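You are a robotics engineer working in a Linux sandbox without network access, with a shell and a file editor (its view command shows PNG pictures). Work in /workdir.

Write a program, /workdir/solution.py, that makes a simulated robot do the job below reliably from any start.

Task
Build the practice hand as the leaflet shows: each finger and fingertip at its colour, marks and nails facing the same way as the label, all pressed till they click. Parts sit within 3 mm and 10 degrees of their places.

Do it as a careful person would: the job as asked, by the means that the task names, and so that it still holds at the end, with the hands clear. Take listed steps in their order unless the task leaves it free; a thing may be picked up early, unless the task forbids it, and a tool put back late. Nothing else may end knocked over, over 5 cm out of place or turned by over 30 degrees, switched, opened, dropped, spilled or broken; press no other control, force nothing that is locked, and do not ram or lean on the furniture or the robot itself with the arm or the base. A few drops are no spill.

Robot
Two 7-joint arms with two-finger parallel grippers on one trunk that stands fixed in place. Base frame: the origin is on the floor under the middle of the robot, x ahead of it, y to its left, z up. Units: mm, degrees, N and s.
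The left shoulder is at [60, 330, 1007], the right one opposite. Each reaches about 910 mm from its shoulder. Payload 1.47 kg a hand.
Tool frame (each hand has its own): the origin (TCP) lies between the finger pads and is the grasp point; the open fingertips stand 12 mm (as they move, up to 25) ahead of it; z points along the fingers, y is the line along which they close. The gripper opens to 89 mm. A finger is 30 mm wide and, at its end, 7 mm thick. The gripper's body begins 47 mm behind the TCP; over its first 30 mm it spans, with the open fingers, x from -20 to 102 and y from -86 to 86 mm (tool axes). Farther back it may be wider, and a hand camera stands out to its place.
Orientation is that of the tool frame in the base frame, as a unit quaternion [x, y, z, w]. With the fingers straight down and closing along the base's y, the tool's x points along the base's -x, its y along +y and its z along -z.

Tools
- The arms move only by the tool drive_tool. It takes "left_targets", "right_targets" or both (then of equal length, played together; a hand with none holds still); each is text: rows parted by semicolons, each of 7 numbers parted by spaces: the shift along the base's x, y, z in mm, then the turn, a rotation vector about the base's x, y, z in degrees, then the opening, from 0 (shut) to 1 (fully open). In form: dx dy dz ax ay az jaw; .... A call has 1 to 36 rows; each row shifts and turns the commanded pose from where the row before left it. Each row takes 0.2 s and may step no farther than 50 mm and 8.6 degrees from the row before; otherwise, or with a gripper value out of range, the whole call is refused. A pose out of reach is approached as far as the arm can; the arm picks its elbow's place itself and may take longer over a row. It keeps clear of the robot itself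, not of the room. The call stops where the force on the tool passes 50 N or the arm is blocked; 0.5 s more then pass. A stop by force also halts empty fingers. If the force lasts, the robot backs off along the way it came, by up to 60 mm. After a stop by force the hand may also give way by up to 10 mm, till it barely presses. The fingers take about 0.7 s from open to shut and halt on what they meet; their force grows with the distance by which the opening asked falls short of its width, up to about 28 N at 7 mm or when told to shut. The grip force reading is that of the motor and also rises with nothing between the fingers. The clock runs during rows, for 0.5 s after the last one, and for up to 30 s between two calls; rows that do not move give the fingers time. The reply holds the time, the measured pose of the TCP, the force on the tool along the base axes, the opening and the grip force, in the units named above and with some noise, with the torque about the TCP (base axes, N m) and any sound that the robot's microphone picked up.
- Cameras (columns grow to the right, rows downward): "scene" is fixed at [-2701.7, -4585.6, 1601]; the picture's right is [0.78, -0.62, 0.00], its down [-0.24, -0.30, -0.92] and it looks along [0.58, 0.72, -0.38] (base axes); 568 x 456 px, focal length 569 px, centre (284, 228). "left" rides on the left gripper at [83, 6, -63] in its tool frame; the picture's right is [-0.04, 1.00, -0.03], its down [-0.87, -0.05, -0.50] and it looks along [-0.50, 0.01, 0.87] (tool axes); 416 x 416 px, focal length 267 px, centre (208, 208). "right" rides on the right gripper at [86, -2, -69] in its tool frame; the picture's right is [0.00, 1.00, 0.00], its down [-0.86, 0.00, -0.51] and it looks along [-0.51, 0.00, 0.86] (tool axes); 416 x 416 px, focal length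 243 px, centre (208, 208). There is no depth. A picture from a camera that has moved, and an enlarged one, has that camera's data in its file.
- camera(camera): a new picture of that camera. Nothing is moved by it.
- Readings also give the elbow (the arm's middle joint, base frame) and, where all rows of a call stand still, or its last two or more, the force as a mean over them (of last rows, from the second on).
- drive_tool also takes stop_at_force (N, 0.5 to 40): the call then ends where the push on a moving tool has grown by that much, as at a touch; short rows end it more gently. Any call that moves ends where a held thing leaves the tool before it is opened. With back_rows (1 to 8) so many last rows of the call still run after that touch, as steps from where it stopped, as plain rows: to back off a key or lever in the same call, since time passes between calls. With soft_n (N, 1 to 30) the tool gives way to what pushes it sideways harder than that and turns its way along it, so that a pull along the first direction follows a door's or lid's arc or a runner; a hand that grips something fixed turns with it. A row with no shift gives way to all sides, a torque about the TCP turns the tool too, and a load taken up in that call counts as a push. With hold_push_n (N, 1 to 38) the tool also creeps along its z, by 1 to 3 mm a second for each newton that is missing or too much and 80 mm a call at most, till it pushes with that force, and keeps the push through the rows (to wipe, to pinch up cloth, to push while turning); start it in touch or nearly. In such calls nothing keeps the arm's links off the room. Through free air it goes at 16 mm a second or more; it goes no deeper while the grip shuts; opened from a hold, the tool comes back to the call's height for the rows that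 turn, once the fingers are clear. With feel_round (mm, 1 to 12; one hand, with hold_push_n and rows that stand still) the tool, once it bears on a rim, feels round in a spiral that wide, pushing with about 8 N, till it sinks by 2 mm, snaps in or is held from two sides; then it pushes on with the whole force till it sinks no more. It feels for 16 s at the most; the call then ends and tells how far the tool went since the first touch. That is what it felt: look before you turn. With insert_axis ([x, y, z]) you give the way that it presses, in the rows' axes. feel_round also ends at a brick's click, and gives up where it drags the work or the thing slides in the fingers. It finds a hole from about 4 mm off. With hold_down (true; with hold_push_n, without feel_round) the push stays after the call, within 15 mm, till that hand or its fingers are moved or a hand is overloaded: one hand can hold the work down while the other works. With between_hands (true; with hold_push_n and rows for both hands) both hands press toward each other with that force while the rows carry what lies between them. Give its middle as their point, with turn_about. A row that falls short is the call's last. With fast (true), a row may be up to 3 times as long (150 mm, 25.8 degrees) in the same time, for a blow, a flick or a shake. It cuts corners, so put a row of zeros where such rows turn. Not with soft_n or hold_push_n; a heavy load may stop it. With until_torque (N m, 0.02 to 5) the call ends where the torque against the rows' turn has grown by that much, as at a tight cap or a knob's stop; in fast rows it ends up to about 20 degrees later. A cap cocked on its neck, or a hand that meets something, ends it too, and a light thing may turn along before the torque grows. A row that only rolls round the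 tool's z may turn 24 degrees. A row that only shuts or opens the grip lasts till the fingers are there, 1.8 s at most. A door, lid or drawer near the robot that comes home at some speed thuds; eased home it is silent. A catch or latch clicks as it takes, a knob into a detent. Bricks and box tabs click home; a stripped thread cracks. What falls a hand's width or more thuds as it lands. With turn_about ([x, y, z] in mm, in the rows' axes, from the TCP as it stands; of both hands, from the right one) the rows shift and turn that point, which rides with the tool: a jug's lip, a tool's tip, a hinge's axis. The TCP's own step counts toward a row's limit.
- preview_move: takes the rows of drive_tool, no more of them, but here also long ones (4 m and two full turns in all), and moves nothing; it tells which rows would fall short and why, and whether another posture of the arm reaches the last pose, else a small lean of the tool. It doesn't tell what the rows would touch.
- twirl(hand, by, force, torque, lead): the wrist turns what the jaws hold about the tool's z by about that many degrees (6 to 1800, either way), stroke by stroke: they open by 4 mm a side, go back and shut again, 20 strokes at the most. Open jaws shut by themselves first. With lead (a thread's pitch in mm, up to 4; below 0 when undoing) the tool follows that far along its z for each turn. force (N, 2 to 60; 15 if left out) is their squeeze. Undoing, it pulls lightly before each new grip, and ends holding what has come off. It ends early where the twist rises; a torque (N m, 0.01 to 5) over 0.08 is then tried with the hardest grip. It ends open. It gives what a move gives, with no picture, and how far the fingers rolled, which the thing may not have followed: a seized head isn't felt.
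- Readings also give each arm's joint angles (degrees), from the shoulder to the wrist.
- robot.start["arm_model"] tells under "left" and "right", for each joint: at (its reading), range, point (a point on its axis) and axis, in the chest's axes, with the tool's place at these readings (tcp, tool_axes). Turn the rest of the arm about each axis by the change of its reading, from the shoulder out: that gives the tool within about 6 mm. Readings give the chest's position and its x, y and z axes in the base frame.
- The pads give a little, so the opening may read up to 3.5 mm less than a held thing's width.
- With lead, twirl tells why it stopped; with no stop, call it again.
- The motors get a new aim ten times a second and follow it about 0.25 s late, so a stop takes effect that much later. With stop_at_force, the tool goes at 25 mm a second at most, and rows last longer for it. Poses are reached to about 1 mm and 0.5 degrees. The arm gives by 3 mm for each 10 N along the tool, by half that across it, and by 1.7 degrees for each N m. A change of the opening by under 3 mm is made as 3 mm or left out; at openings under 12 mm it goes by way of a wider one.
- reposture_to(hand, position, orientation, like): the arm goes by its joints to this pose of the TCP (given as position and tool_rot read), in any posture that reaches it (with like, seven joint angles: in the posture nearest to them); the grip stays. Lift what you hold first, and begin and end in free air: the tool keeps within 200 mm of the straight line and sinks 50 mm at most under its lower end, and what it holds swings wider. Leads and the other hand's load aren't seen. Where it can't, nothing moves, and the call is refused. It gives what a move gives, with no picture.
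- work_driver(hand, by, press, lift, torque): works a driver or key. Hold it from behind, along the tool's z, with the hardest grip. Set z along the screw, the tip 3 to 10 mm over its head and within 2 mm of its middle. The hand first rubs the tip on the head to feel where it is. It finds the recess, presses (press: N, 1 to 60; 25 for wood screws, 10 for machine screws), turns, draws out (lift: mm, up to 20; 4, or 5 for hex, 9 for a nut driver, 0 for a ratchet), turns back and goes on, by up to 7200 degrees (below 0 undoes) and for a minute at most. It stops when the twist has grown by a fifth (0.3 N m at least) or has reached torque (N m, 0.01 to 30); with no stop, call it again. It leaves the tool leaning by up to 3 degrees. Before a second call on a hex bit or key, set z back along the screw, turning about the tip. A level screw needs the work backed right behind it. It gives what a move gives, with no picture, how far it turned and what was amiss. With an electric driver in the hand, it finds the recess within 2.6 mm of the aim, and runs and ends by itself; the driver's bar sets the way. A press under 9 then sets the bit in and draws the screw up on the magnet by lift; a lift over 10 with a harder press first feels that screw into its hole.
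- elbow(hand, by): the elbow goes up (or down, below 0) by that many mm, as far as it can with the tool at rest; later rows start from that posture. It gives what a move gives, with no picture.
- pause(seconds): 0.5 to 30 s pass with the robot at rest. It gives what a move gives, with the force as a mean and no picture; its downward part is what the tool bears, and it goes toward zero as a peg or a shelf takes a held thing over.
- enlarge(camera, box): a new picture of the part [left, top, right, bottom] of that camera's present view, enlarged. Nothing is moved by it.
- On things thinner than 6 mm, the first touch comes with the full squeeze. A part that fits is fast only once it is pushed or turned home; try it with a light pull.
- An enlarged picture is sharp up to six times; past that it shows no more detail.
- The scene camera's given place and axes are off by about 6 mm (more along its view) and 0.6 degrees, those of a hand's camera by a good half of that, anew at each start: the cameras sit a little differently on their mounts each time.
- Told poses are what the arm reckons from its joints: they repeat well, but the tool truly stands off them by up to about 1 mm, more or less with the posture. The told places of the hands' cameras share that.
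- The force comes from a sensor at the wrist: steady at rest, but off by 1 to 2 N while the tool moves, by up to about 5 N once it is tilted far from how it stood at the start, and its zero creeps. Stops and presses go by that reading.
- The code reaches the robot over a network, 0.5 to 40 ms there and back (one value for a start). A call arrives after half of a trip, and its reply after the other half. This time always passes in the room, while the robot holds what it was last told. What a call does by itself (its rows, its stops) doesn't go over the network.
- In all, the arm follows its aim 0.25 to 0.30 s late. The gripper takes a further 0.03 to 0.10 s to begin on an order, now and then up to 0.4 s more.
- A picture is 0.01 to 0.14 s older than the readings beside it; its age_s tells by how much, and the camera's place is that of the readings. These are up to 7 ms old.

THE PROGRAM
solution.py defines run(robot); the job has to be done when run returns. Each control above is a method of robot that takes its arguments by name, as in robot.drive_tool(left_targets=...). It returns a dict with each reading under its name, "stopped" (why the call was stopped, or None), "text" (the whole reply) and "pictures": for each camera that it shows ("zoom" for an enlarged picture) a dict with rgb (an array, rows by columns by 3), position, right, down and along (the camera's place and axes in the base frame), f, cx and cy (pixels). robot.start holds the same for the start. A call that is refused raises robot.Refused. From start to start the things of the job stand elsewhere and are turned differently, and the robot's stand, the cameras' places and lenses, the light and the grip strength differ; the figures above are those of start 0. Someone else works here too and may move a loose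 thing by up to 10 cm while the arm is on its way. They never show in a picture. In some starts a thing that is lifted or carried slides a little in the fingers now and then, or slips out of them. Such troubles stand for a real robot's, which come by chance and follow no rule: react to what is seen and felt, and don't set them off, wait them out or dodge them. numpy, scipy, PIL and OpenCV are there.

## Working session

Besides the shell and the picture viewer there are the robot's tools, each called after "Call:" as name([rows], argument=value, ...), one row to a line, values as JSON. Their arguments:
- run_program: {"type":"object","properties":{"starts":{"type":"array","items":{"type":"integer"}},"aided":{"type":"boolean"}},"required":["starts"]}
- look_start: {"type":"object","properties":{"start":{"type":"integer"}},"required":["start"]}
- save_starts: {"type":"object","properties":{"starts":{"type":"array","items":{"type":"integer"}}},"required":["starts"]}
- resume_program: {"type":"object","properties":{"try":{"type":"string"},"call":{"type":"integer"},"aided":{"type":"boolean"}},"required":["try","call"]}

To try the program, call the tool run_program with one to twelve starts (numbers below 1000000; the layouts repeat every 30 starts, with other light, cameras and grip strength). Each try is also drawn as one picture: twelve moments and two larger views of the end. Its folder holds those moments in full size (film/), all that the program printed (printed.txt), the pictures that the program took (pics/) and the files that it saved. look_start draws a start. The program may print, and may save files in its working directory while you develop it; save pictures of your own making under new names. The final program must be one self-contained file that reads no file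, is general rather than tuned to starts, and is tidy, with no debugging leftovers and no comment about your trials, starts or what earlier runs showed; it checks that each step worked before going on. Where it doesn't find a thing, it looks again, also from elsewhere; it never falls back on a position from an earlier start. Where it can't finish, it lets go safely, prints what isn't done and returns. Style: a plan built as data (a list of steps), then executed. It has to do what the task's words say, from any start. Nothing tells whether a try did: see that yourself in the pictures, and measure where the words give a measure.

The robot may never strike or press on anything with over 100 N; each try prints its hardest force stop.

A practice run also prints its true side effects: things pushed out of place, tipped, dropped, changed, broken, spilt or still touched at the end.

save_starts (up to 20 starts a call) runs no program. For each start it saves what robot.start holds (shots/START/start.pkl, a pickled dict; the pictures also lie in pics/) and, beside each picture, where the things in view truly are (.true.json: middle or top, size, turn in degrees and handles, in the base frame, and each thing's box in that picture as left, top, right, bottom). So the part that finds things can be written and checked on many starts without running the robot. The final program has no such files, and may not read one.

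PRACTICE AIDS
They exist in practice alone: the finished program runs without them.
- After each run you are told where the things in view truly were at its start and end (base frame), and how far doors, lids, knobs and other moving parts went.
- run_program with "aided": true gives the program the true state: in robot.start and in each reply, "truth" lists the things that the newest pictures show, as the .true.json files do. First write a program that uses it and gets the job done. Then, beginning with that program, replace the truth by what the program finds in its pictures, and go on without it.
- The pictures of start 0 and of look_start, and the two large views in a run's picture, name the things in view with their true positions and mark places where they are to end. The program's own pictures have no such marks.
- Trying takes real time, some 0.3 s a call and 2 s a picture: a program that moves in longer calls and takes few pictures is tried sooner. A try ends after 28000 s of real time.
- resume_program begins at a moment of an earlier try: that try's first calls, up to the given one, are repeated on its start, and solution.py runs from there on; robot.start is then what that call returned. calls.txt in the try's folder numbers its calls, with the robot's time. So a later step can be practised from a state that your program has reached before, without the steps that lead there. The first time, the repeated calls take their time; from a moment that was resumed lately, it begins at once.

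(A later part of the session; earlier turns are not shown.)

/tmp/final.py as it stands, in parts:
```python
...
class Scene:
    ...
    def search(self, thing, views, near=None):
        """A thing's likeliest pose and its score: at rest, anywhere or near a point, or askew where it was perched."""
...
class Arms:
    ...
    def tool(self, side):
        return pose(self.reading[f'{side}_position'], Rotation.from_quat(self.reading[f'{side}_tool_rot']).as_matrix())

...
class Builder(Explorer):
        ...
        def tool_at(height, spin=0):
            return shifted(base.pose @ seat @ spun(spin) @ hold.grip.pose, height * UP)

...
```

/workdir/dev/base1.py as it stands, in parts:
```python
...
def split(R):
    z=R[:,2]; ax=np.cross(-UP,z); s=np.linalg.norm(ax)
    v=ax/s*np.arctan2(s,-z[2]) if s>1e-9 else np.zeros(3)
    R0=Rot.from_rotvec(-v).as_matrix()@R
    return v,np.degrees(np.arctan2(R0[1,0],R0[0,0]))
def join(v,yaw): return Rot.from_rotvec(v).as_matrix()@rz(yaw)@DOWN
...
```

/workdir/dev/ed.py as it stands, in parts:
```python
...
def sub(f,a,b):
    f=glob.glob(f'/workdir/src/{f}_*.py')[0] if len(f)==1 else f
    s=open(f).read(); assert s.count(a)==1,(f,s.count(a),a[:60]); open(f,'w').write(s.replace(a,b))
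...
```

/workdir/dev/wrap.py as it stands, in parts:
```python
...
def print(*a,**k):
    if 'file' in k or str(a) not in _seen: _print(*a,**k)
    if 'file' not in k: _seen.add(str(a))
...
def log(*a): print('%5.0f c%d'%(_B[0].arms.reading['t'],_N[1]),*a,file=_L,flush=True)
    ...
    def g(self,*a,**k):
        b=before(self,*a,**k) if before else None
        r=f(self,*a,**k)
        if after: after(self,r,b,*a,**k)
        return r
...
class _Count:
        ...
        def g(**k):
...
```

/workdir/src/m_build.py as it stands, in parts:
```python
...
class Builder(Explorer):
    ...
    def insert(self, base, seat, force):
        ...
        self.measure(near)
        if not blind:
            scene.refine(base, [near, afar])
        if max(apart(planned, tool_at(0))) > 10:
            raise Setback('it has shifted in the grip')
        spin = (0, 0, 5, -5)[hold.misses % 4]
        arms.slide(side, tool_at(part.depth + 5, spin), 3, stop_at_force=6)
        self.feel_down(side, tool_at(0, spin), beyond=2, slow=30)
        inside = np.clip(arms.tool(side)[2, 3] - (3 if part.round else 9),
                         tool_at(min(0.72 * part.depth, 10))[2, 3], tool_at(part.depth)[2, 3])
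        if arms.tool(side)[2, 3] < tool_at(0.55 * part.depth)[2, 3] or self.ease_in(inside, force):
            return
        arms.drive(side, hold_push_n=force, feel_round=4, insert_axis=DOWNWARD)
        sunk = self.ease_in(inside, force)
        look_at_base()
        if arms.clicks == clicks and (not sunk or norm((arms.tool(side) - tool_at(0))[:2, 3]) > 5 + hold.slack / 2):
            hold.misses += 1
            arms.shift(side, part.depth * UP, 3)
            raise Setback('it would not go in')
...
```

View /workdir/pics/m.png

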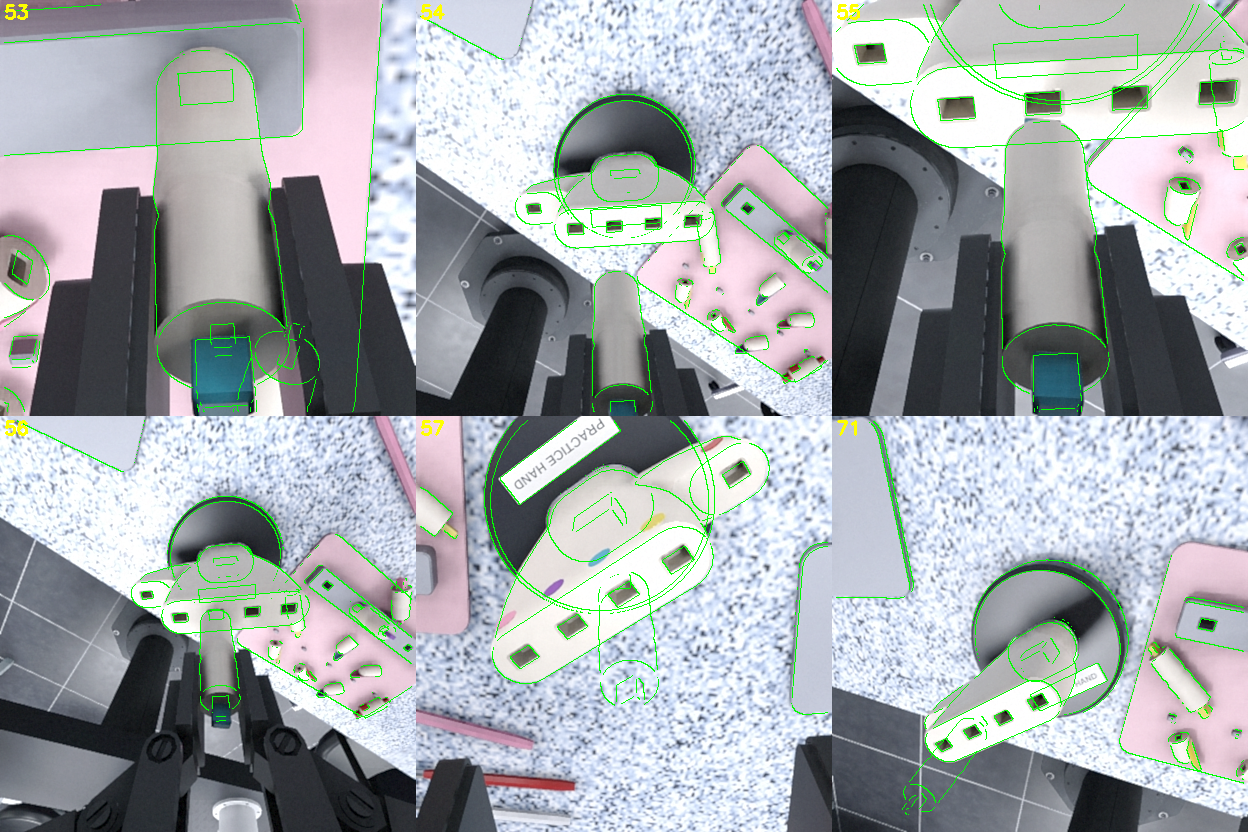

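```bash
cd /workdir; cat > /tmp/t_in.py <<'F'
import glob,re,numpy as np,collections
rows=collections.defaultdict(list)
for d in sorted(glob.glob('runs/04[1-9]*')+glob.glob('runs/05*')+glob.glob('runs/06*')):
    try: L=open(d+'/log.txt').read().splitlines()
    except: continue
    part=kind=None
    for i,l in enumerate(L):
        m=re.search(r'PART (.*)',l)
        if m: part=m[1]
        m=re.search(r' next (\w+).*lean (\d+)',l)
        if m: kind=m[1]; lean=int(m[2])
        m=re.search(r"feel (\S+) \{'beyond': 2, 'slow': 30\}",l)
        if m and part:
            h=float(m[1]) if m[1]!='None' else -2; seq=['%.1f'%h]; h0=h; end=''; n=0
            for k in L[i+1:]:
                q=re.search(r'push (\d+) (.*)moved \[(.*?)\] ([\d.]+)deg',k)
                if q: h+=float(q[3].split()[2]); seq.append('%s%s:%.1f'%(q[1],'s' if q[2].strip() else '',h)); n+=q[1] in('10','6')
                if 'snap' in k: seq.append('CLICK')
                if 'thud' in k: seq.append('THUD')
                if 'SETBACK' in k or 'DONE' in k or ' grip ' in k: end=' '.join(k.split()[2:8]) if 'SETB' in k else ''; break
            rows[(part.split()[-1],kind=='home')].append((h0,n,d[5:],part,kind,lean,' '.join(seq),end))
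for k,v in rows.items():
    if k[0]=='palm': continue
    print(k,len(v),np.histogram([x[0] for x in v],[-9,0,1,2,3,4,5,6,7,8,9,10,11,12,40])[0])
    for x in v:
        if x[1]>1 or x[-1] or x[1] and float(x[6].split()[1].split(':')[-1].replace('CLICK','0'))>3: print('   ',*x[2:])
F
python3 /tmp/t_in.py | cut -c1-190
```

```text
('finger', True) 305 [ 5 12 81 30  1  0  0  0  0  1 46 85 37  7]
    049_start50 red finger home 1 11.0 10:4.0 16:1.0 CLICK 25:-0.3 3:-0.1 
    049_start50 pink finger home 3 10.1 10:9.8 10s:0.8 10:0.3 16:0.1 CLICK 25:-1.0 3:-0.9 
    049_start59 yellow finger home 0 10.6 10:10.2 CLICK 10s:0.1 10:-0.0 3:-0.0 
    050_start103 pink finger home 0 9.8 10:9.6 CLICK 10s:-0.4 10:-0.5 3:-0.5 
    050_start81 purple finger home 1 11.0 10:10.9 10s:2.3 10:2.1 16:1.9 CLICK 25:0.4 3:0.5 
    050_start82 teal finger home 0 10.1 10:9.8 CLICK 10s:-0.5 10:-0.6 3:-0.6 
    050_start84 purple finger home 19 10.3 10:10.2 10s:1.6 10:1.4 16:1.3 CLICK 25:0.1 3:0.1 
    050_start87 pink finger home 30 9.3 10:0.6 16:0.2 25:-0.6 32:-4.1 3:-2.8 SETBACK it did not click
    050_start87 purple finger home 1 9.7 10:9.7 10s:0.6 10:0.4 16:0.2 CLICK 25:-1.3 3:-1.1 
    050_start89 yellow finger home 2 11.6 10:11.5 10s:0.2 10:-0.1 16:-0.4 CLICK 25:-1.5 3:-1.5 
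    056_start112 pink finger home 1 11.7 10:11.6 10:10.9 10:11.0 SETBACK it would not go in
    056_start112 purple finger home 1 11.0 10:10.8 10s:1.9 10:1.7 16:1.5 CLICK 25:0.4 3:0.5 
    056_start113 yellow finger home 1 10.8 10:10.7 10s:1.8 10:1.5 16:1.4 CLICK 25:0.4 3:0.4 
    056_start118 teal finger home 20 11.0 10:10.6 10s:1.5 10:1.2 CLICK 16:-0.2 3:-0.2 
    058_start140 pink finger home 1 10.8 10:10.3 10s:1.6 10:1.1 CLICK 16:0.0 3:0.1 
    058_start141 pink finger home 0 10.6 10:10.5 10s:1.7 10:1.4 16:1.2 CLICK 25:-0.1 3:-0.0 
    058_start141 purple finger home 0 11.0 10:10.7 CLICK 10s:0.7 10:0.6 3:0.6 
    058_start149 red finger home 1 10.2 10:9.3 10s:0.3 10:0.1 16:-0.0 25:-0.3 CLICK 32:-9.1 3:-9.2 
    062_start153 teal finger home 1 10.9 10:10.3 10s:1.7 10:1.4 16:1.3 CLICK 25:-0.1 3:0.0 
    062_start157 yellow finger home 11 11.4 10:10.5 10s:1.9 10:1.2 16:1.0 CLICK 25:-0.3 3:0.1 
    062_start161 purple finger home 1 10.8 10:10.6 10:9.2 10:8.8 SETBACK it would not go in
    063_start164 teal finger home 0 10.2 10:8.9 10:7.8 10:7.4 16:7.3 25:7.0 32:6.8 38:5.8 3:0.6 THUD SETBACK it did not click
    063_start169 red finger home 0 10.9 10:3.4 16:1.2 25:0.9 CLICK 32:-7.5 3:-7.4 
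    063_start171 purple finger home 1 12.2 10:10.2 10s:1.3 10:0.8 CLICK 16:-0.6 3:-0.5 
('finger', False) 150 [22 52 47  3  0  0  0  0  0  0  4 12  8  2]
    050_start83 red finger palm 45 11.2 6:10.2 6s:-0.1 6:-0.3 3:-0.3 
    050_start83 purple finger rack 20 10.2 6:10.1 6:0.0 6:0.0 3:0.1 
    058_start202 red finger rack 30 17.4 SETBACK the red finger is no
    063_start163 yellow finger rack 52 10.3 6:9.9 6s:0.3 6:-0.1 3:-0.1 
    063_start169 red finger palm 45 10.0 6:9.4 6s:3.0 6:2.1 3:1.8 
('tip', True) 279 [  0   0   0   0   2  13  32  57 109  53   5   8   0   0]
    049_start50 red tip home 2 9.9 10:9.8 CLICK 10s:1.1 10:0.9 3:1.0 
    049_start50 pink tip home 1 10.6 10:10.5 10:3.3 CLICK 10:1.6 3:1.7 
    049_start50 purple tip home 1 10.5 10:10.4 10s:3.1 CLICK 10:1.3 3:1.4 
    049_start58 pink tip home 9 8.1 10:3.8 CLICK 16:0.4 3:0.5 
    049_start59 red tip home 2 9.3 10:5.5 CLICK 16:1.2 3:1.3 
    050_start102 yellow tip home 2 7.1 10:4.0 CLICK 16:0.5 3:0.5 
    050_start102 red tip home 1 8.1 10:4.4 CLICK 16:0.2 3:0.4 
    050_start102 pink tip home 2 6.7 10:3.4 CLICK 16:-1.0 3:-0.9 
    050_start102 purple tip home 1 7.6 10:3.7 CLICK 16:0.2 3:0.3 
    050_start103 teal tip home 37 8.5 10:4.2 CLICK 16:-0.5 3:-0.1 
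    050_start103 yellow tip home 1 7.7 10:4.7 CLICK 16:-0.6 3:-0.5 
    050_start80 red tip home 1 6.0 10:3.4 CLICK 16:-0.6 3:-0.5 
    050_start80 pink tip home 0 7.3 10:4.4 CLICK 16:0.0 3:0.0 
    050_start83 purple tip home 1 7.9 10:4.5 CLICK 16:0.3 3:0.4 
    050_start84 yellow tip home 1 6.2 10:4.3 CLICK 16:-0.2 3:-0.2 
    050_start84 red tip home 1 7.7 10:4.7 CLICK 16:0.0 3:0.2 
    050_start84 pink tip home 2 6.3 10:4.5 CLICK 16:0.2 3:0.3 
    050_start85 teal tip home 30 8.3 10:3.7 CLICK 16:-0.5 3:-0.2 
    050_start85 yellow tip home 2 6.1 10:3.9 CLICK 16:0.2 3:0.2 
    050_start85 pink tip home 2 7.2 10:3.3 CLICK 16:-0.4 3:-0.3 
    050_start85 purple tip home 2 6.6 10:4.3 CLICK 16:0.0 3:-0.1 
    050_start86 red tip home 1 7.5 10:3.8 CLICK 16:0.0 3:0.1 
    050_start86 purple tip home 2 5.4 10:3.5 CLICK 16:-0.7 3:-0.6 
    050_start87 teal tip home 32 7.4 10:3.6 CLICK 16:-0.6 3:-0.1 
    050_start87 purple tip home 10 7.2 10:3.1 CLICK 16:-0.2 3:-0.2 
    050_start89 yellow tip home 2 8.7 10:3.1 CLICK 16:0.3 3:0.4 
    050_start89 red tip home 2 8.4 10:5.5 CLICK 16:0.6 3:0.7 
    050_start89 pink tip home 0 8.0 10:4.4 CLICK 16:-0.3 3:-0.3 
    056_start110 yellow tip home 0 6.2 10:4.1 CLICK 16:-0.4 3:-0.4 
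    056_start110 red tip home 0 8.0 10:3.7 CLICK 16:-0.2 3:-0.2 
    056_start110 purple tip home 1 6.6 10:4.4 CLICK 16:0.3 3:0.3 
    056_start111 teal tip home 30 7.4 10:4.2 CLICK 16:-0.2 3:-0.0 
    056_start111 yellow tip home 0 7.3 10:3.9 CLICK 16:-0.3 3:-0.2 
    056_start111 red tip home 10 7.8 10:4.3 CLICK 16:0.1 3:0.2 
    056_start111 pink tip home 1 5.8 10:3.7 CLICK 16:-0.1 3:-0.0 
    056_start112 yellow tip home 8 7.4 10:4.8 CLICK 16:0.5 3:0.5 
    056_start112 pink tip home 3 6.7 10:3.2 CLICK 16:-0.9 3:-0.8 
    056_start113 teal tip home 1 7.7 10:7.5 CLICK 10s:0.1 10:-0.2 3:-0.1 
    056_start113 red tip home 1 7.6 10:4.2 CLICK 16:-0.1 3:-0.1 
    056_start114 yellow tip home 1 8.3 10:4.8 CLICK 16:0.8 3:0.8 
    056_start115 pink tip home 2 6.9 10:6.7 CLICK 10s:-0.2 10:-1.4 3:-1.4 
    056_start115 purple tip home 2 7.1 10:3.3 CLICK 16:-0.4 3:-0.4 
    056_start116 purple tip home 1 6.5 10:4.0 CLICK 16:0.1 3:0.2 
    056_start118 yellow tip home 0 10.6 10:10.6 10s:5.0 10:4.7 CLICK 16:1.1 3:1.2 
    056_start118 red tip home 1 10.0 10:9.9 10s:2.6 10:1.8 CLICK 16:1.2 3:1.4 
    056_start119 teal tip home 31 7.6 10:3.6 CLICK 16:-0.7 3:0.1 
    056_start119 purple tip home 2 7.3 10:3.2 CLICK 16:-0.1 3:-0.1 
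    056_start142 teal tip home 30 6.6 10:4.1 CLICK 16:-0.7 3:-0.3 
    056_start148 teal tip home 0 6.7 10:4.4 CLICK 16:0.4 3:0.4 
    056_start148 red tip home 1 9.5 10:3.5 CLICK 16:1.2 3:1.3 
    056_start148 pink tip home 11 8.7 10:5.6 CLICK 16:1.3 3:1.3 
    056_start148 purple tip home 1 6.7 10:4.6 CLICK 16:0.4 3:0.4 
    058_start140 teal tip home 1 7.3 10:3.7 CLICK 16:-0.2 3:-0.1 
    058_start140 yellow tip home 0 7.2 10:3.5 CLICK 16:-0.5 3:-0.4 
    058_start140 pink tip home 1 7.2 10:3.6 CLICK 16:-0.5 3:-0.2 
    058_start140 purple tip home 1 6.3 10:4.3 CLICK 16:0.2 3:0.3 
    058_start141 pink tip home 31 10.3 10:10.0 10s:4.3 10:3.5 CLICK 16:-1.0 3:-0.4 
    058_start143 yellow tip home 1 8.3 10:4.8 CLICK 16:0.9 3:1.1 
    058_start143 red tip home 3 6.2 10:3.3 CLICK 16:0.1 3:0.1 
    058_start143 purple tip home 1 6.7 10:3.7 CLICK 16:-1.3 3:-1.3 
    058_start144 teal tip home 1 7.0 10:3.2 CLICK 16:-0.5 3:-0.5 
    058_start144 red tip home 1 10.1 10:4.2 16:2.5 CLICK 25:-0.8 3:-0.7 
    058_start146 teal tip home 2 9.7 10:9.7 CLICK 10s:0.6 10:0.6 3:0.6 
    058_start146 yellow tip home 1 8.3 10:4.7 CLICK 16:0.2 3:0.2 
    058_start146 pink tip home 30 6.3 10:3.6 CLICK 16:-0.8 3:-0.4 
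    058_start147 yellow tip home 9 7.8 10:7.6 10:4.1 CLICK 10:0.1 3:0.2 
    058_start147 red tip home 1 7.8 10:4.2 CLICK 16:-0.1 3:-0.1 
    058_start149 teal tip home 31 6.9 10:3.8 CLICK 16:-0.8 3:-0.6 
    058_start149 yellow tip home 1 8.1 10:4.2 CLICK 16:0.1 3:0.2 
    058_start149 red tip home 2 8.0 10:3.9 CLICK 16:0.2 3:0.2 
    058_start149 purple tip home 2 7.3 10:3.3 CLICK 16:0.2 3:0.2 
    058_start172 teal tip home 31 7.6 10:3.8 CLICK 16:-0.6 3:-0.2 
    058_start172 yellow tip home 8 7.6 10:4.4 CLICK 16:-0.1 3:-0.1 
    058_start172 purple tip home 2 7.8 10:5.0 CLICK 16:0.3 3:0.3 
    058_start178 red tip home 1 8.4 10:4.6 CLICK 16:0.7 3:0.8 
    058_start178 pink tip home 9 8.6 10:7.5 10:6.7 10:6.7 SETBACK it would not go in
    058_start202 teal tip home 31 8.0 10:4.4 CLICK 16:-0.1 3:0.4 
    058_start202 yellow tip home 9 6.4 10:4.5 CLICK 16:0.2 3:0.3 
    058_start202 red tip home 3 8.0 10:4.5 CLICK 16:0.2 3:0.2 
    058_start202 pink tip home 0 7.0 10:4.0 CLICK 16:-0.5 3:-0.4 
    062_start150 teal tip home 1 7.6 10:4.2 CLICK 16:0.1 3:-0.0 
    062_start151 yellow tip home 3 6.9 10:6.8 CLICK 10s:-0.8 10:-0.9 3:-0.9 
    062_start151 red tip home 1 5.7 10:3.4 CLICK 16:-0.2 3:-0.1 
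    062_start151 pink tip home 0 7.4 10:4.1 CLICK 16:-0.3 3:-0.2 
    062_start152 red tip home 2 10.8 10:10.8 10s:3.7 CLICK 10:1.7 3:1.7 
    062_start153 purple tip home 1 6.8 10:6.4 CLICK 16:-0.4 3:-0.4 
    062_start154 teal tip home 31 7.9 10:3.5 CLICK 16:-0.1 3:0.1 
    062_start154 yellow tip home 1 8.4 10:8.2 10:8.7 10:8.7 SETBACK it would not go in
    062_start154 yellow tip home 1 6.7 10:4.6 CLICK 16:0.6 3:0.7 
    062_start154 red tip home 2 8.7 10:4.8 CLICK 16:0.9 3:1.0 
    062_start155 teal tip home 1 6.6 10:4.7 CLICK 16:0.2 3:0.5 
    062_start155 purple tip home 2 7.4 10:6.3 CLICK 16:-0.8 3:-0.8 
    062_start157 teal tip home 2 7.9 10:4.7 CLICK 16:-0.3 3:-0.1 
    062_start157 yellow tip home 1 7.4 10:3.6 CLICK 16:-0.1 3:0.1 
    062_start157 pink tip home 1 7.2 10:3.3 CLICK 16:-0.8 3:-0.7 
    062_start158 teal tip home 31 8.4 10:4.3 CLICK 16:0.0 3:0.4 
    062_start158 purple tip home 0 6.1 10:3.9 CLICK 16:0.4 3:0.4 
    062_start159 teal tip home 3 7.3 10:4.5 CLICK 16:-0.1 3:0.0 
    062_start159 yellow tip home 1 7.5 10:7.2 CLICK 10s:0.4 10:-0.1 3:-0.1 
    062_start159 red tip home 2 8.6 10:4.9 CLICK 16:0.4 3:0.5 
    062_start159 purple tip home 9 7.5 10:7.3 10:3.0 CLICK 10:0.2 3:0.2 
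    062_start160 teal tip home 0 8.2 10:4.5 CLICK 16:0.3 3:0.4 
    062_start160 purple tip home 7 8.3 10:4.4 CLICK 16:0.4 3:0.4 
    062_start161 yellow tip home 1 7.4 10:3.6 CLICK 16:0.0 3:0.0 
    062_start161 pink tip home 1 6.9 10:3.5 CLICK 16:-0.8 3:-0.7 
    062_start162 red tip home 28 8.2 10:4.1 CLICK 16:-0.6 3:0.2 
    062_start162 pink tip home 1 6.8 10:6.8 10s:-0.6 CLICK 10:-2.1 3:-2.1 
    062_start162 purple tip home 1 7.6 10:4.3 CLICK 16:0.0 3:0.1 
    063_start163 red tip home 10 7.8 10:3.4 CLICK 16:-0.2 3:-0.1 
    063_start165 teal tip home 30 6.3 10:4.0 CLICK 16:-0.3 3:-0.1 
    063_start165 purple tip home 0 7.3 10:3.5 CLICK 16:-1.0 3:-0.9 
    063_start166 teal tip home 2 7.2 10:6.8 CLICK 10s:-0.5 10:-0.7 3:-0.6 
    063_start166 red tip home 0 7.2 10:3.6 CLICK 16:-0.4 3:-0.3 
    063_start166 pink tip home 10 7.6 10:4.4 CLICK 16:-0.3 3:-0.2 
    063_start167 teal tip home 31 7.3 10:4.4 CLICK 16:0.0 3:0.3 
    063_start167 yellow tip home 1 10.1 10:5.8 CLICK 16:1.7 3:1.8 
    063_start167 red tip home 2 8.8 10:5.2 CLICK 16:0.8 3:0.9 
    063_start168 yellow tip home 1 6.8 10:4.2 CLICK 16:0.4 3:0.5 
    063_start168 purple tip home 1 6.1 10:4.1 CLICK 16:-0.1 3:-0.1 
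    063_start169 teal tip home 1 7.7 10:4.1 CLICK 16:-0.1 3:-0.0 
    063_start169 pink tip home 38 8.0 10:3.5 CLICK 16:-1.1 3:-0.6 
    063_start169 purple tip home 10 8.1 10:4.8 CLICK 16:0.7 3:0.7 
    063_start170 teal tip home 2 6.0 10:3.9 CLICK 16:-0.2 3:-0.1 
    063_start170 yellow tip home 2 6.6 10:4.1 CLICK 16:-1.1 3:-0.9 
    063_start171 teal tip home 29 6.0 10:3.5 CLICK 16:-0.3 3:0.0 
    063_start171 yellow tip home 10 7.8 10:4.1 CLICK 16:0.2 3:0.3 
    063_start171 red tip home 10 6.3 10:3.9 CLICK 16:-0.3 3:-0.1 
    063_start171 pink tip home 31 7.6 10:3.1 CLICK 16:-1.2 3:-0.8 
    063_start173 teal tip home 1 7.7 10:4.0 CLICK 16:0.2 3:0.2 
    063_start173 pink tip home 3 7.2 10:4.9 CLICK 16:0.6 3:0.9 
    063_start174 teal tip home 2 7.1 10:7.0 CLICK 10s:-0.6 10:-0.8 3:-0.8 
    063_start174 red tip home 0 8.0 10:4.3 CLICK 16:0.3 3:0.4 
    063_start174 purple tip home 10 6.2 10:4.5 CLICK 16:-0.3 3:-0.2 
    063_start175 red tip home 1 8.1 10:4.6 CLICK 16:0.4 3:0.5 
    063_start175 pink tip home 1 7.7 10:7.6 CLICK 10s:0.1 10:-0.1 3:-0.1 
    063_start175 purple tip home 1 7.3 10:4.4 CLICK 16:0.1 3:0.0 
```

```bash
cd /workdir; cat > /tmp/e4.py <<'F'
exec(open('/workdir/dev/ed.py').read())
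sub('m','''        inside = np.clip(arms.tool(side)[2, 3] - (3 if part.round else 9),
                         tool_at(min(0.72 * part.depth, 10))[2, 3], tool_at(part.depth)[2, 3])
''','''        inside = np.clip(arms.tool(side)[2, 3] - 0.4 * part.depth,
                         tool_at(max(0.45 * part.depth, 6.3))[2, 3], tool_at(part.depth)[2, 3])
''')
F
python3 /tmp/e4.py; cat dev/t_drops.py | head -40; python3 dev/t_drops.py | tail -45 | cut -c1-200; cat src/h_scene.py
```

```text
import re,glob,numpy as np,pickle
TN={'palm':'plastic palm','red finger':'plastic thumb','yellow finger':'plastic index finger','teal finger':'plastic long finger','purple finger':'plastic ring finger','pink finger':'plastic little finger',**{c+' tip':c+' fingertip' for c in 'red yellow teal pink purple'.split()}}
import sys; sys.path.insert(0,'dev')
from lib import ZONE
R=[]
for d in sorted(glob.glob('runs/0[3-9]*')):
    try: L=open(d+'/log.txt').read().splitlines()
    except: continue
    for i,l in enumerate(L):
        m=re.search(r'HUNT (\w+ ?\w*) \[([^\]]*)\]',l)
        if m and 'no longer' in L[i-1]:
            name=m[1].strip(); p=np.array(m[2].split(),float)
            v=[re.search(r'see v(\d+)',x) for x in L[i:i+12]]; v=[int(x[1]) for x in v if x]
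            try:
                D=pickle.load(open(f'{d}/v{v[0]:03d}.pkl','rb')); st=D['state']; a,b,c=st['inland']
                inl=lambda q: a+(b-a)*(q[0]-ZONE[0][0])/100+(c-a)*(q[1]-ZONE[0][1])/100
                q=None
                for k in range(v[0]-2,v[0]+25):
                    t=pickle.load(open(f'{d}/v{k:03d}.pkl','rb'))['truth'].get(TN[name])
                    if t: q=np.array(t['centre']); break
                R.append((round(p[2]-st['table']),name,d[5:],'inland %.0f'%inl(p),'went %.0f'%np.linalg.norm((q-p)[:2]) if q is not None else '?','FLOOR' if q is not None and q[2]<500 else ''))
            except Exception as e: R.append((round(p[2]-760),name,d[5:],'?'))
for r in sorted(R): print(*r)
print(len(glob.glob('runs/0[3-9]*/log.txt')))
114 purple finger 040_start137 inland 206 went 47 
119 red tip 062_start155 inland 99 went 82 
124 purple finger 040_start137 inland 195 went 11 
130 yellow finger 037_start92 inland 169 went 9 
138 red finger 039_start127 inland 187 went 141 
138 yellow finger 034_start43 inland 122 went 12 
139 red tip 062_start155 inland 129 went 66 
141 red tip 035_start90 inland 234 went 19 
142 yellow finger 037_start106 inland 165 went 76 
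145 purple finger 037_start47 inland 215 went 91 
145 purple tip 039_start129 inland 96 went 36 
146 red finger 062_start153 inland 143 went 154 
148 red finger 050_start85 inland 200 went 45 
151 purple tip 058_start143 inland 146 went 185 
152 teal tip 038_start77 inland 187 went 62 
152 yellow tip 039_start122 inland 137 went 148 
156 purple tip 038_start73 inland 124 went 79 
159 purple tip 063_start167 inland 119 went 600 FLOOR
160 purple finger 037_start92 inland 153 went 92 
160 purple tip 063_start168 inland 70 went 42 
164 red tip 034_start46 inland 97 went 159 
165 pink finger 050_start82 inland 53 went 751 FLOOR
172 red finger 049_start59 inland 137 went 32 
179 pink finger 058_start145 inland 202 went 798 FLOOR
180 red tip 058_start143 inland 175 went 47 
181 teal finger 035_start107 inland 163 went 31 
183 purple finger 058_start202 inland 150 went 79 
185 teal finger 035_start106 inland 170 went 109 
188 purple tip 056_start112 inland 100 went 320 FLOOR
195 yellow finger 038_start77 inland 151 went 84 
201 yellow tip 038_start70 inland 126 went 97 
202 yellow finger 063_start163 inland 108 went 25 
207 purple tip 050_start85 inland 126 went 70 
213 pink finger 034_start68 inland 154 went 18 
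213 pink finger 050_start86 inland 182 went 46 
216 red finger 062_start157 inland 176 went 226 
217 red tip 037_start104 inland 120 went 54 
218 purple finger 035_start101 inland 146 went 18 
218 yellow tip 040_start133 inland 143 went 260 
240 pink finger 050_start82 inland 94 went 145 
258 purple tip 062_start157 inland 149 went 346 FLOOR
270 pink tip 056_start117 inland 145 went 555 FLOOR
287 purple tip 062_start159 inland 106 went 177 
289 teal tip 050_start86 inland 137 went 63 
164


# ---------------------------------------------------------------- what is where

FOUND, CONFIRMED, FAINT = 0.4, 0.3, 0.17
CLUTTER_STEP, CLUTTER_TALL, CLUTTER_TOP = 5, 200, 280
BRUSH_LENGTH = 142


def cells(points):
    """Row and column of each point in the zone's maps of square millimetres."""
    at = np.clip(points[..., :2] - ZONE[0] + 0.5, 0, ZONE[1] - ZONE[0] - 1).astype(int)
    return at[..., 0], at[..., 1]


def disc(radius):
    steps = np.arange(-int(radius), int(radius) + 1)
    return np.uint8(steps[:, None]**2 + steps**2 <= radius**2)


def heights_of(triangles, floor):
    """A map of the zone with the height of whatever is uppermost."""
    heights, tops = np.full((ZONE[1] - ZONE[0]).astype(int), floor, np.float32), triangles[..., 2].max(1)
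    corners = np.rint(16 * (triangles[..., :2] - ZONE[0])[..., ::-1]).astype(np.int32, order='C')
    for k in np.argsort(tops):
        cv2.fillConvexPoly(heights, corners[k], max(float(tops[k]), floor), shift=4)
    return heights


class Scene:
    """The table, the known things on it, and the height of all else that stands there."""

    def __init__(self, table):
        self.table, self.things = table, kit()
        self.grid = zone_grid(CLUTTER_STEP, 0)
        self.clutter = np.full(self.grid.shape[:2], CLUTTER_TOP, np.float32)
        self.bare = np.zeros(self.grid.shape[:2])
        self.litter, self.brushes = np.zeros((2, *(ZONE[1] - ZONE[0]).astype(int)), np.float32)
        self.inland = self.held = self.due = None

    def known(self, but=()):
        return [thing for thing in self.things.values() if thing.pose is not None and thing not in (*but, self.held)]

    def whole(self, thing):
        """This thing and all that it is fitted to, as one."""
        if not thing.fitted:
            return thing
        stand = self.things['stand']
        return replace(stand, shape=Shape([(material, place(invert(stand.pose) @ part.pose, triangles))
                                           for part in self.members(stand) for material, triangles in part.shape.patches]))

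    def members(self, thing):
        return [other for other in self.things.values() if other.fitted] if thing.kind == 'stand' else [thing]

    def put(self, thing, T):
        """Notes a thing's new pose. What is fitted to it, or rests on the rack or the stand, goes along."""
        if thing.name in ('rack', 'stand') and thing.pose is not None and max(apart(thing.pose, T)) > 5:
            for part in self.known():
                if part.round and thing.spans(part.middle):
                    part.pose = T @ invert(thing.pose) @ part.pose
        self.things[thing.name].pose = T
        for part in self.members(thing)[1:]:
            part.pose = part.home

    def ground(self, points):
        """The height of the table, a board or the stand's foot under these points."""
        height = np.full(points.shape[:-1], self.table)
        for thing in self.known():
            if thing.flat:
                height[thing.spans(points)] = self.table + (BOARD_THICKNESS if thing.kind == 'board' else FOOT_HEIGHT)
        return height

    def built_up(self):
        """Where in the clutter map something wide and tall stands."""
        return np.uint8(cv2.morphologyEx(self.clutter, cv2.MORPH_OPEN, disc(7)) > CLUTTER_TALL)

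    def at_hand(self, points, near=None):
        """Whether these points lie over the open part of the table that the arms reach, and near that point if one is given."""
        built_up = self.built_up()[tuple(k // CLUTTER_STEP for k in cells(points))] > 0
        close = near is None or norm((points - near)[..., :2]) < 135
        return ~built_up & close & (self.inland[cells(points)] > -25) & (reach_to(points) < 840)

    def gap(self, thing, poses):
        points = place(poses, thing.hull)
        return (points[..., 2] - (self.table if thing.flat else self.ground(points))).min(-1)

    def depths(self, view, things):
        layers = [render(view, thing.shape, thing.pose)[1] + 5 * (thing.kind == 'board')
                  for thing in things if view.glimpses(thing.middle, thing.shape.radius)]
        return np.min(layers + [np.full(view.size[::-1], NOTHING)], 0)

    def cover(self, view, but):
        """For each pixel, how deep the nearest of the gripper's fingers and the other things lies."""
        hand = render(view, boxes_shape(finger_boxes(view.opening)), view.tool)[1]
        others = self.known(but) + ([] if self.held in but else view.load)
        return np.minimum(cv2.erode(hand, disc(view.f / 160)), self.depths(view, others))

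    def covers(self, thing, views):
        """The same for all that may hide this thing in each of the views, glare included."""
        return [self.cover(view, self.members(thing)) * (cv2.erode(view.share[..., MATERIALS.index('glare')], disc(1)) < 128)
                for view in views]

    def settle(self, thing, T, views, covers, leeway=None, frame=np.eye(3), trust=0, rivals=()):
        """The best pose near T, and its score. The more T is trusted, the better a farther or turned pose has to be."""
        # One view of its wrist doesn't tell how the palm is tilted.
        level = thing.flat or thing.kind == 'palm' and len(views) == 1
        leeway = leeway or ((12, 12, 1, 0.1, 0.1, 10) if level else (8, 8, 2, 15, 15, 20))
        wide = 3 + thing.shape.radius / 18
        narrow = (wide / 3, 1.2, 0.7)
        fits = [fit(thing.shape, T, views, covers, leeway, frame, reaches)
                for reaches in (narrow, (wide, wide, wide / 2, *narrow))]
        if thing.round or not trust:
            turned = fits[1][0] @ spun(range(30, 360, 30) if thing.round else [180])
            rivals = sorted([*turned, *rivals], key=lambda T: -agreement(thing, T, views, covers))
            fits += [fit(thing.shape, rival, views, covers, leeway, frame, (wide / 2, *narrow))
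                     for rival in rivals[:1 if len(views) > 1 else 6]]
        scores = np.array([(agreement(thing, T, views, covers) + support) / 2 for T, support in fits])
        best = np.argmax(scores - trust * np.minimum(np.arange(len(fits)), 2))
        return fits[best][0], scores[best]

    def search(self, thing, views, near=None):
        """A thing's likeliest pose and its score: at rest, anywhere or near a point, or askew where it was perched."""
        solids = [other for other in self.known(self.members(thing)) if not other.flat]
        covers = self.covers(thing, views)
        free = [cover * (self.depths(view, solids) >= NOTHING) for view, cover in zip(views, covers)]
        perched = thing.pose is not None and self.gap(thing, thing.pose) > 4

        def worth(poses):
            total, most = evidence(thing.shape, poses, views, free)
            middles, gap = point(poses, thing.shape.middle), abs(self.gap(thing, poses))
            if perched:
                gap = np.minimum(gap, norm(middles - thing.middle) / 3)
            return total / (most + 1.5 * thing.shape.radius**2) - 0.3 * np.log1p((gap / 15)**2) - ~self.at_hand(middles, near)

        poses, found = guesses(thing, views, free, self, near), [(None, -1)]
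        if perched:
            askew = pose(RANDOM.normal(0, 4, (900, 3)), turn(RANDOM.normal(0, 25, (900, 3))))
            poses = np.concatenate([poses, thing.pose @ askew])
        poses = climb(thing, poses, worth) if len(poses) else poses
        while len(poses) and len(found) < 5 and (len(found) == 1 or worth(poses[:1])[0] > 0.1):
            middles = point(poses, thing.shape.middle)
            showing = [k for k, view in enumerate(views) if view.glimpses(middles[0], thing.shape.radius)]
            found.append(self.settle(thing, poses[0], [views[k] for k in showing], [covers[k] for k in showing]))
            poses = poses[norm(place(poses, thing.hull) - place(poses[0], thing.hull)).mean(1) > 0.3 * thing.shape.radius]
        return max(found, key=lambda pair: pair[1])

    def sweep(self, thing):
        """Clears the maps of litter and low clutter where this thing lies."""
        here = cv2.dilate(heights_of(place(thing.pose, thing.shape.corners), 0), disc(12)) > 0
        self.litter[here] = self.clutter[here[::CLUTTER_STEP, ::CLUTTER_STEP] & (self.clutter < CLUTTER_TALL)] = 0

    def accept(self, thing, T, score, least):
        if score > least:
            self.put(thing, T)
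            self.sweep(replace(thing, pose=T))
        return score > least

    def find(self, thing, views, near=None):
        """Notes where these views show the thing, and tells whether they do."""
        return self.accept(thing, *self.search(thing, views, near), CONFIRMED if thing.flat else FOUND)

    def confirm(self, thing, views, least=CONFIRMED):
        """Refines the thing's pose, and tells whether it is still about where it was."""
        return self.accept(thing, *self.settle(thing, thing.pose, views, self.covers(thing, views), trust=0.015), least)

    def locate(self, thing, views, near):
        """Tells whether these views show the thing: plainly where it was, or near that point, or else faintly where it was."""
        if thing.pose is None:
            return self.find(thing, views, near)
        least = CONFIRMED if thing.kind in ('stand', 'palm') else FAINT
        return self.confirm(thing, views, FOUND) or self.find(thing, views, near) or self.confirm(thing, views, least)

    def refine(self, base, views):
        """Refines the pose of a base that has not moved: first as a part of the whole, and then by itself."""
        whole = self.whole(base)
        self.put(whole, fit(whole.shape, self.things[whole.name].pose, views, self.covers(whole, views), (3, 3, 1, 0.3, 0.3, 3),
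                            reaches=(2.5, 1.5, 0.9, 0.6))[0])
        if not base.flat:
            base.pose = fit(base.shape, base.pose, views[:1], self.covers(base, views[:1]), (0.6, 0.6, 0.4, 0.5, 0.5, 1.5),
                            reaches=(1.5, 0.9, 0.6), slip=1e-4)[0]

    def take_in(self, views):
        """Finds the table's edge, the big things and the clutter in the first, wide views."""
        for view in views:
            self.carve(view)
        self.find_table_edge()
        for name in 'rack', 'stand':
            self.find(self.things[name], views)
        if self.find(self.things['palm'], views):
            self.find(self.things['palm board'], views, self.things['palm'].middle)
        for view in views:
            self.carve(view)
        self.find_litter(views)

    def find_litter(self, views):
        """Notes small things that lie where most views don't show the table, and takes them to be as high as they are wide."""
        points, votes = zone_grid(1, self.table + 5), 0
        for view in views:
            plain = view.share[..., [MATERIALS.index('table'), MATERIALS.index('glare')]].max(-1)
            votes += sample(np.float32(1 - plain / 90) * (self.cover(view, ()) >= NOTHING), view.project(points))
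        litter = cv2.morphologyEx(np.uint8((votes > 1.3) & (self.inland > 10)), cv2.MORPH_OPEN, disc(1.5))
        litter = cv2.morphologyEx(litter, cv2.MORPH_CLOSE, disc(9))
        self.litter = np.minimum(2.5 * cv2.distanceTransform(litter, cv2.DIST_L2, 3), 40)
        for thing in self.known():
            self.sweep(thing)

    def trace_brushes(self):
        """Takes long, thin litter for the handle of a brush. Its metal neck looks like the table, and may be at either end."""
        for rim in cv2.findContours(np.uint8(self.litter > 0), cv2.RETR_EXTERNAL, cv2.CHAIN_APPROX_NONE)[0]:
            width, length = sorted(cv2.minAreaRect(rim)[1])
            if width < 18 and 50 < length < BRUSH_LENGTH:
                along, middle = cv2.fitLine(rim, cv2.DIST_L2, 0, 0.01, 0.01).reshape(2, 2)
                ends = np.rint(middle + np.outer((-1, 1), along) * (BRUSH_LENGTH - length / 2)).astype(int)
                cv2.line(self.brushes, *ends.tolist(), color=7, thickness=5)

    def note_litter(self, centre):
        self.litter[norm(zone_grid(1, centre[2]) - centre) < 15] = 30

    def carve(self, view):
        """Clears the clutter map wherever the view looks through to the table or to a known thing."""
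        pixels = lattice(*map(range, view.size)).reshape(*view.size, 2).swapaxes(0, 1)
        depth = (view.on_level(pixels, self.table) - view.eye) @ view.camera[:3, 2]
        hand = self.cover(view, self.known()) < NOTHING
        bare = cv2.blur(view.share[..., MATERIALS.index('table')], window(view, self.table, 7).shape) > 150
        plain = bare & ~hand
        for thing in self.known():
            face, near = render(view, thing.shape, thing.pose)
            front = (face >= 0) & (near < depth)
            plain[front], bare[front], depth[front] = True, False, near[front]
        plain = cv2.morphologyEx(plain.astype(np.uint8), cv2.MORPH_CLOSE, window(view, self.table, 7))
        # Fine print is speckled too, but only in narrow patches.
        plain &= cv2.dilate(cv2.erode(plain, window(view, self.table, 32)), window(view, self.table, 70))
        depth = np.where((plain > 0) & ~hand, depth, 0).astype(np.float32)
        for height in range(0, CLUTTER_TOP, 8):
            points = self.grid + (self.table + height) * UP
            ahead = (points - view.eye) @ view.camera[:3, 2]
            clear = (ahead > 20) & (sample(depth, view.project(points)) > ahead - 8)
            self.clutter[clear] = np.minimum(self.clutter[clear], height)
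        self.bare += sample(np.where(bare, 1, plain - 1.0).astype(np.float32) * ~hand, view.project(self.grid + self.table * UP))

    def find_table_edge(self):
        """Notes, for each place in the zone, how far it lies behind the table's front edge."""
        votes, best = np.sign(self.bare).ravel(), []
        for direction in heading(np.arange(-40.0, 41)):
            along = self.grid.reshape(-1, 3) @ direction
            order = np.argsort(-along)
            behind = np.cumsum(np.where(votes > 0, 1, 0.4 * votes)[order])
            best.append((behind.max(), along[order][behind.argmax()], direction))
        _, edge, direction = max(best, key=lambda entry: entry[0])
        self.inland = (zone_grid(1, 0) @ direction - edge).astype(np.float32)
        self.clutter[self.grid @ direction < edge + 12] = 0

    def relief(self, but=()):
        """A map of the height of everything on the table, but for those things."""
        things = self.known(but)
        triangles = [place(thing.pose, thing.shape.corners) for thing in things]
        triangles += [place(thing.pose, PALM_POST.corners) for thing in things if thing.name == 'palm board']
        heights = heights_of(np.concatenate(triangles), self.table)
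        clutter = cv2.morphologyEx(cv2.medianBlur(self.clutter, 3), cv2.MORPH_CLOSE, disc(2.5))
        # The leaflet leans back from the table's edge, and overhangs what is seen behind it.
        tall = (cv2.dilate(self.built_up(), disc(14)) > 0) & (clutter > 60)
        clutter[tall] = np.clip(20 + 1.8 * self.inland[cells(self.grid[tall])], 60, CLUTTER_TOP)
        clutter = cv2.resize(clutter, heights.shape[::-1], interpolation=cv2.INTER_NEAREST)
        return np.maximum(heights, self.table + np.max([clutter, self.litter, self.brushes], 0), dtype=np.float32)
```

```bash
cd /workdir; cat > /tmp/t_d3.py <<'F'
import glob,re,numpy as np,collections
N=collections.Counter(); D=collections.Counter(); rows=[]
for d in sorted(glob.glob('runs/03[4-9]*')+glob.glob('runs/0[4-9]*')):
    try: L=open(d+'/log.txt').read().splitlines()
    except: continue
    part=g=None; nd=0
    for i,l in enumerate(L):
        m=re.search(r'PART (.*)',l)
        if m: part=m[1]
        m=re.search(r' grip \w+ w(\d+) lean (\d+).*padend \[(.*?)\]',l)
        if m: g=(int(m[2]),np.array(m[3].split(),float))
        m=re.search(r'jaw 0 -> ([\d.]+)',l)
        if m and g and part and float(m[1])>10: op=float(m[1]); N[part]+=1; t0=float(l.split()[0]); fresh=True
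        if 'no longer' in l and fresh:
            fresh=False; D[part]+=1
            if 'tip' in part: rows.append((part,d[5:],g[0],g[1],op,float(l.split()[0])-t0))
for k in sorted(N,key=lambda k:k.split()[::-1]): print(k,N[k],D[k],'%.1f%%'%(100*D[k]/N[k]))
for r in sorted(rows,key=lambda r:r[0]): print(*r)
F
python3 /tmp/t_d3.py
```

```text
pink finger 275 7 2.5%
purple finger 180 6 3.3%
red finger 359 11 3.1%
teal finger 146 3 2.1%
yellow finger 358 13 3.6%
palm 345 5 1.4%
pink tip 217 6 2.8%
purple tip 263 14 5.3%
red tip 305 7 2.3%
teal tip 243 6 2.5%
yellow tip 301 8 2.7%
pink tip 034_start68 11 [ 2.  -7.5  8.6] 16.5 7.0
pink tip 049_start50 0 [ 6.9 -4.   1.5] 16.8 5.0
pink tip 049_start59 57 [6.5 0.3 4.5] 16.8 20.0
pink tip 056_start110 58 [6.5 0.2 4.5] 16.8 4.0
pink tip 056_start117 59 [6.5 0.3 4.5] 16.8 14.0
pink tip 062_start154 0 [-6.5 -0.3 12.5] 16.6 8.0
purple tip 035_start106 1 [0.  0.  1.5] 16.9 8.0
purple tip 038_start73 61 [6.5 0.4 4.5] 16.8 13.0
purple tip 039_start129 0 [0. 0. 6.] 16.8 7.0
purple tip 040_start156 1 [0.  0.  1.5] 16.8 4.0
purple tip 050_start85 0 [0.  0.  1.5] 16.8 6.0
purple tip 050_start85 0 [0.  0.  1.5] 16.8 8.0
purple tip 056_start111 23 [2.7 0.4 8.8] 16.8 26.0
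purple tip 056_start112 0 [0.  0.  1.5] 16.8 10.0
purple tip 058_start143 53 [5.5 0.2 6. ] 16.8 11.0
purple tip 062_start157 1 [-6.5 -0.4  4.5] 16.7 5.0
purple tip 062_start157 61 [1.2 6.4 6.5] 16.4 9.0
purple tip 062_start159 1 [0.  0.  1.5] 16.7 12.0
purple tip 063_start167 11 [ 7.9 -2.1  8.6] 16.4 8.0
purple tip 063_start168 0 [0.  0.  1.5] 16.9 7.0
red tip 034_start46 8 [-5.5  5.5  8.6] 16.5 8.0
red tip 035_start90 10 [ 2.  -7.5  8.6] 16.4 11.0
red tip 037_start104 30 [ 0.2  1.  10. ] 15.6 9.0
red tip 056_start117 53 [5.5 0.3 6. ] 16.8 19.0
red tip 058_start143 1 [-8.  0.  6.] 16.8 7.0
red tip 062_start155 53 [1.  5.4 6. ] 16.4 12.0
red tip 062_start155 2 [-8.   0.   1.5] 16.8 7.0
teal tip 034_start46 1 [-6.9  4.   1.5] 16.7 4.0
teal tip 035_start90 61 [6.5 0.4 4.5] 16.8 11.0
teal tip 038_start70 8 [ 0.3 -1.4  4.3] 16.0 10.0
teal tip 038_start77 59 [6.5 0.3 4.5] 16.6 9.0
teal tip 050_start86 59 [6.5 0.3 4.5] 16.7 29.0
teal tip 050_start86 60 [-1.2  6.4  4.5] 16.3 14.0
yellow tip 034_start47 59 [6.5 0.4 4.5] 16.7 11.0
yellow tip 038_start70 29 [-0.2  1.  10. ] 15.2 12.0
yellow tip 038_start70 59 [-1.3  6.4  4.5] 16.4 4.0
yellow tip 038_start93 62 [-0.2  9.   5. ] 16.1 15.0
yellow tip 039_start122 60 [-1.3  6.4  4.5] 16.4 14.0
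yellow tip 040_start133 1 [-7.7 -2.1  6. ] 16.4 9.0
yellow tip 040_start135 11 [-3.9 -0.3  4.3] 16.8 11.0
yellow tip 062_start157 1 [-6.9  4.   1.5] 16.7 4.0
```

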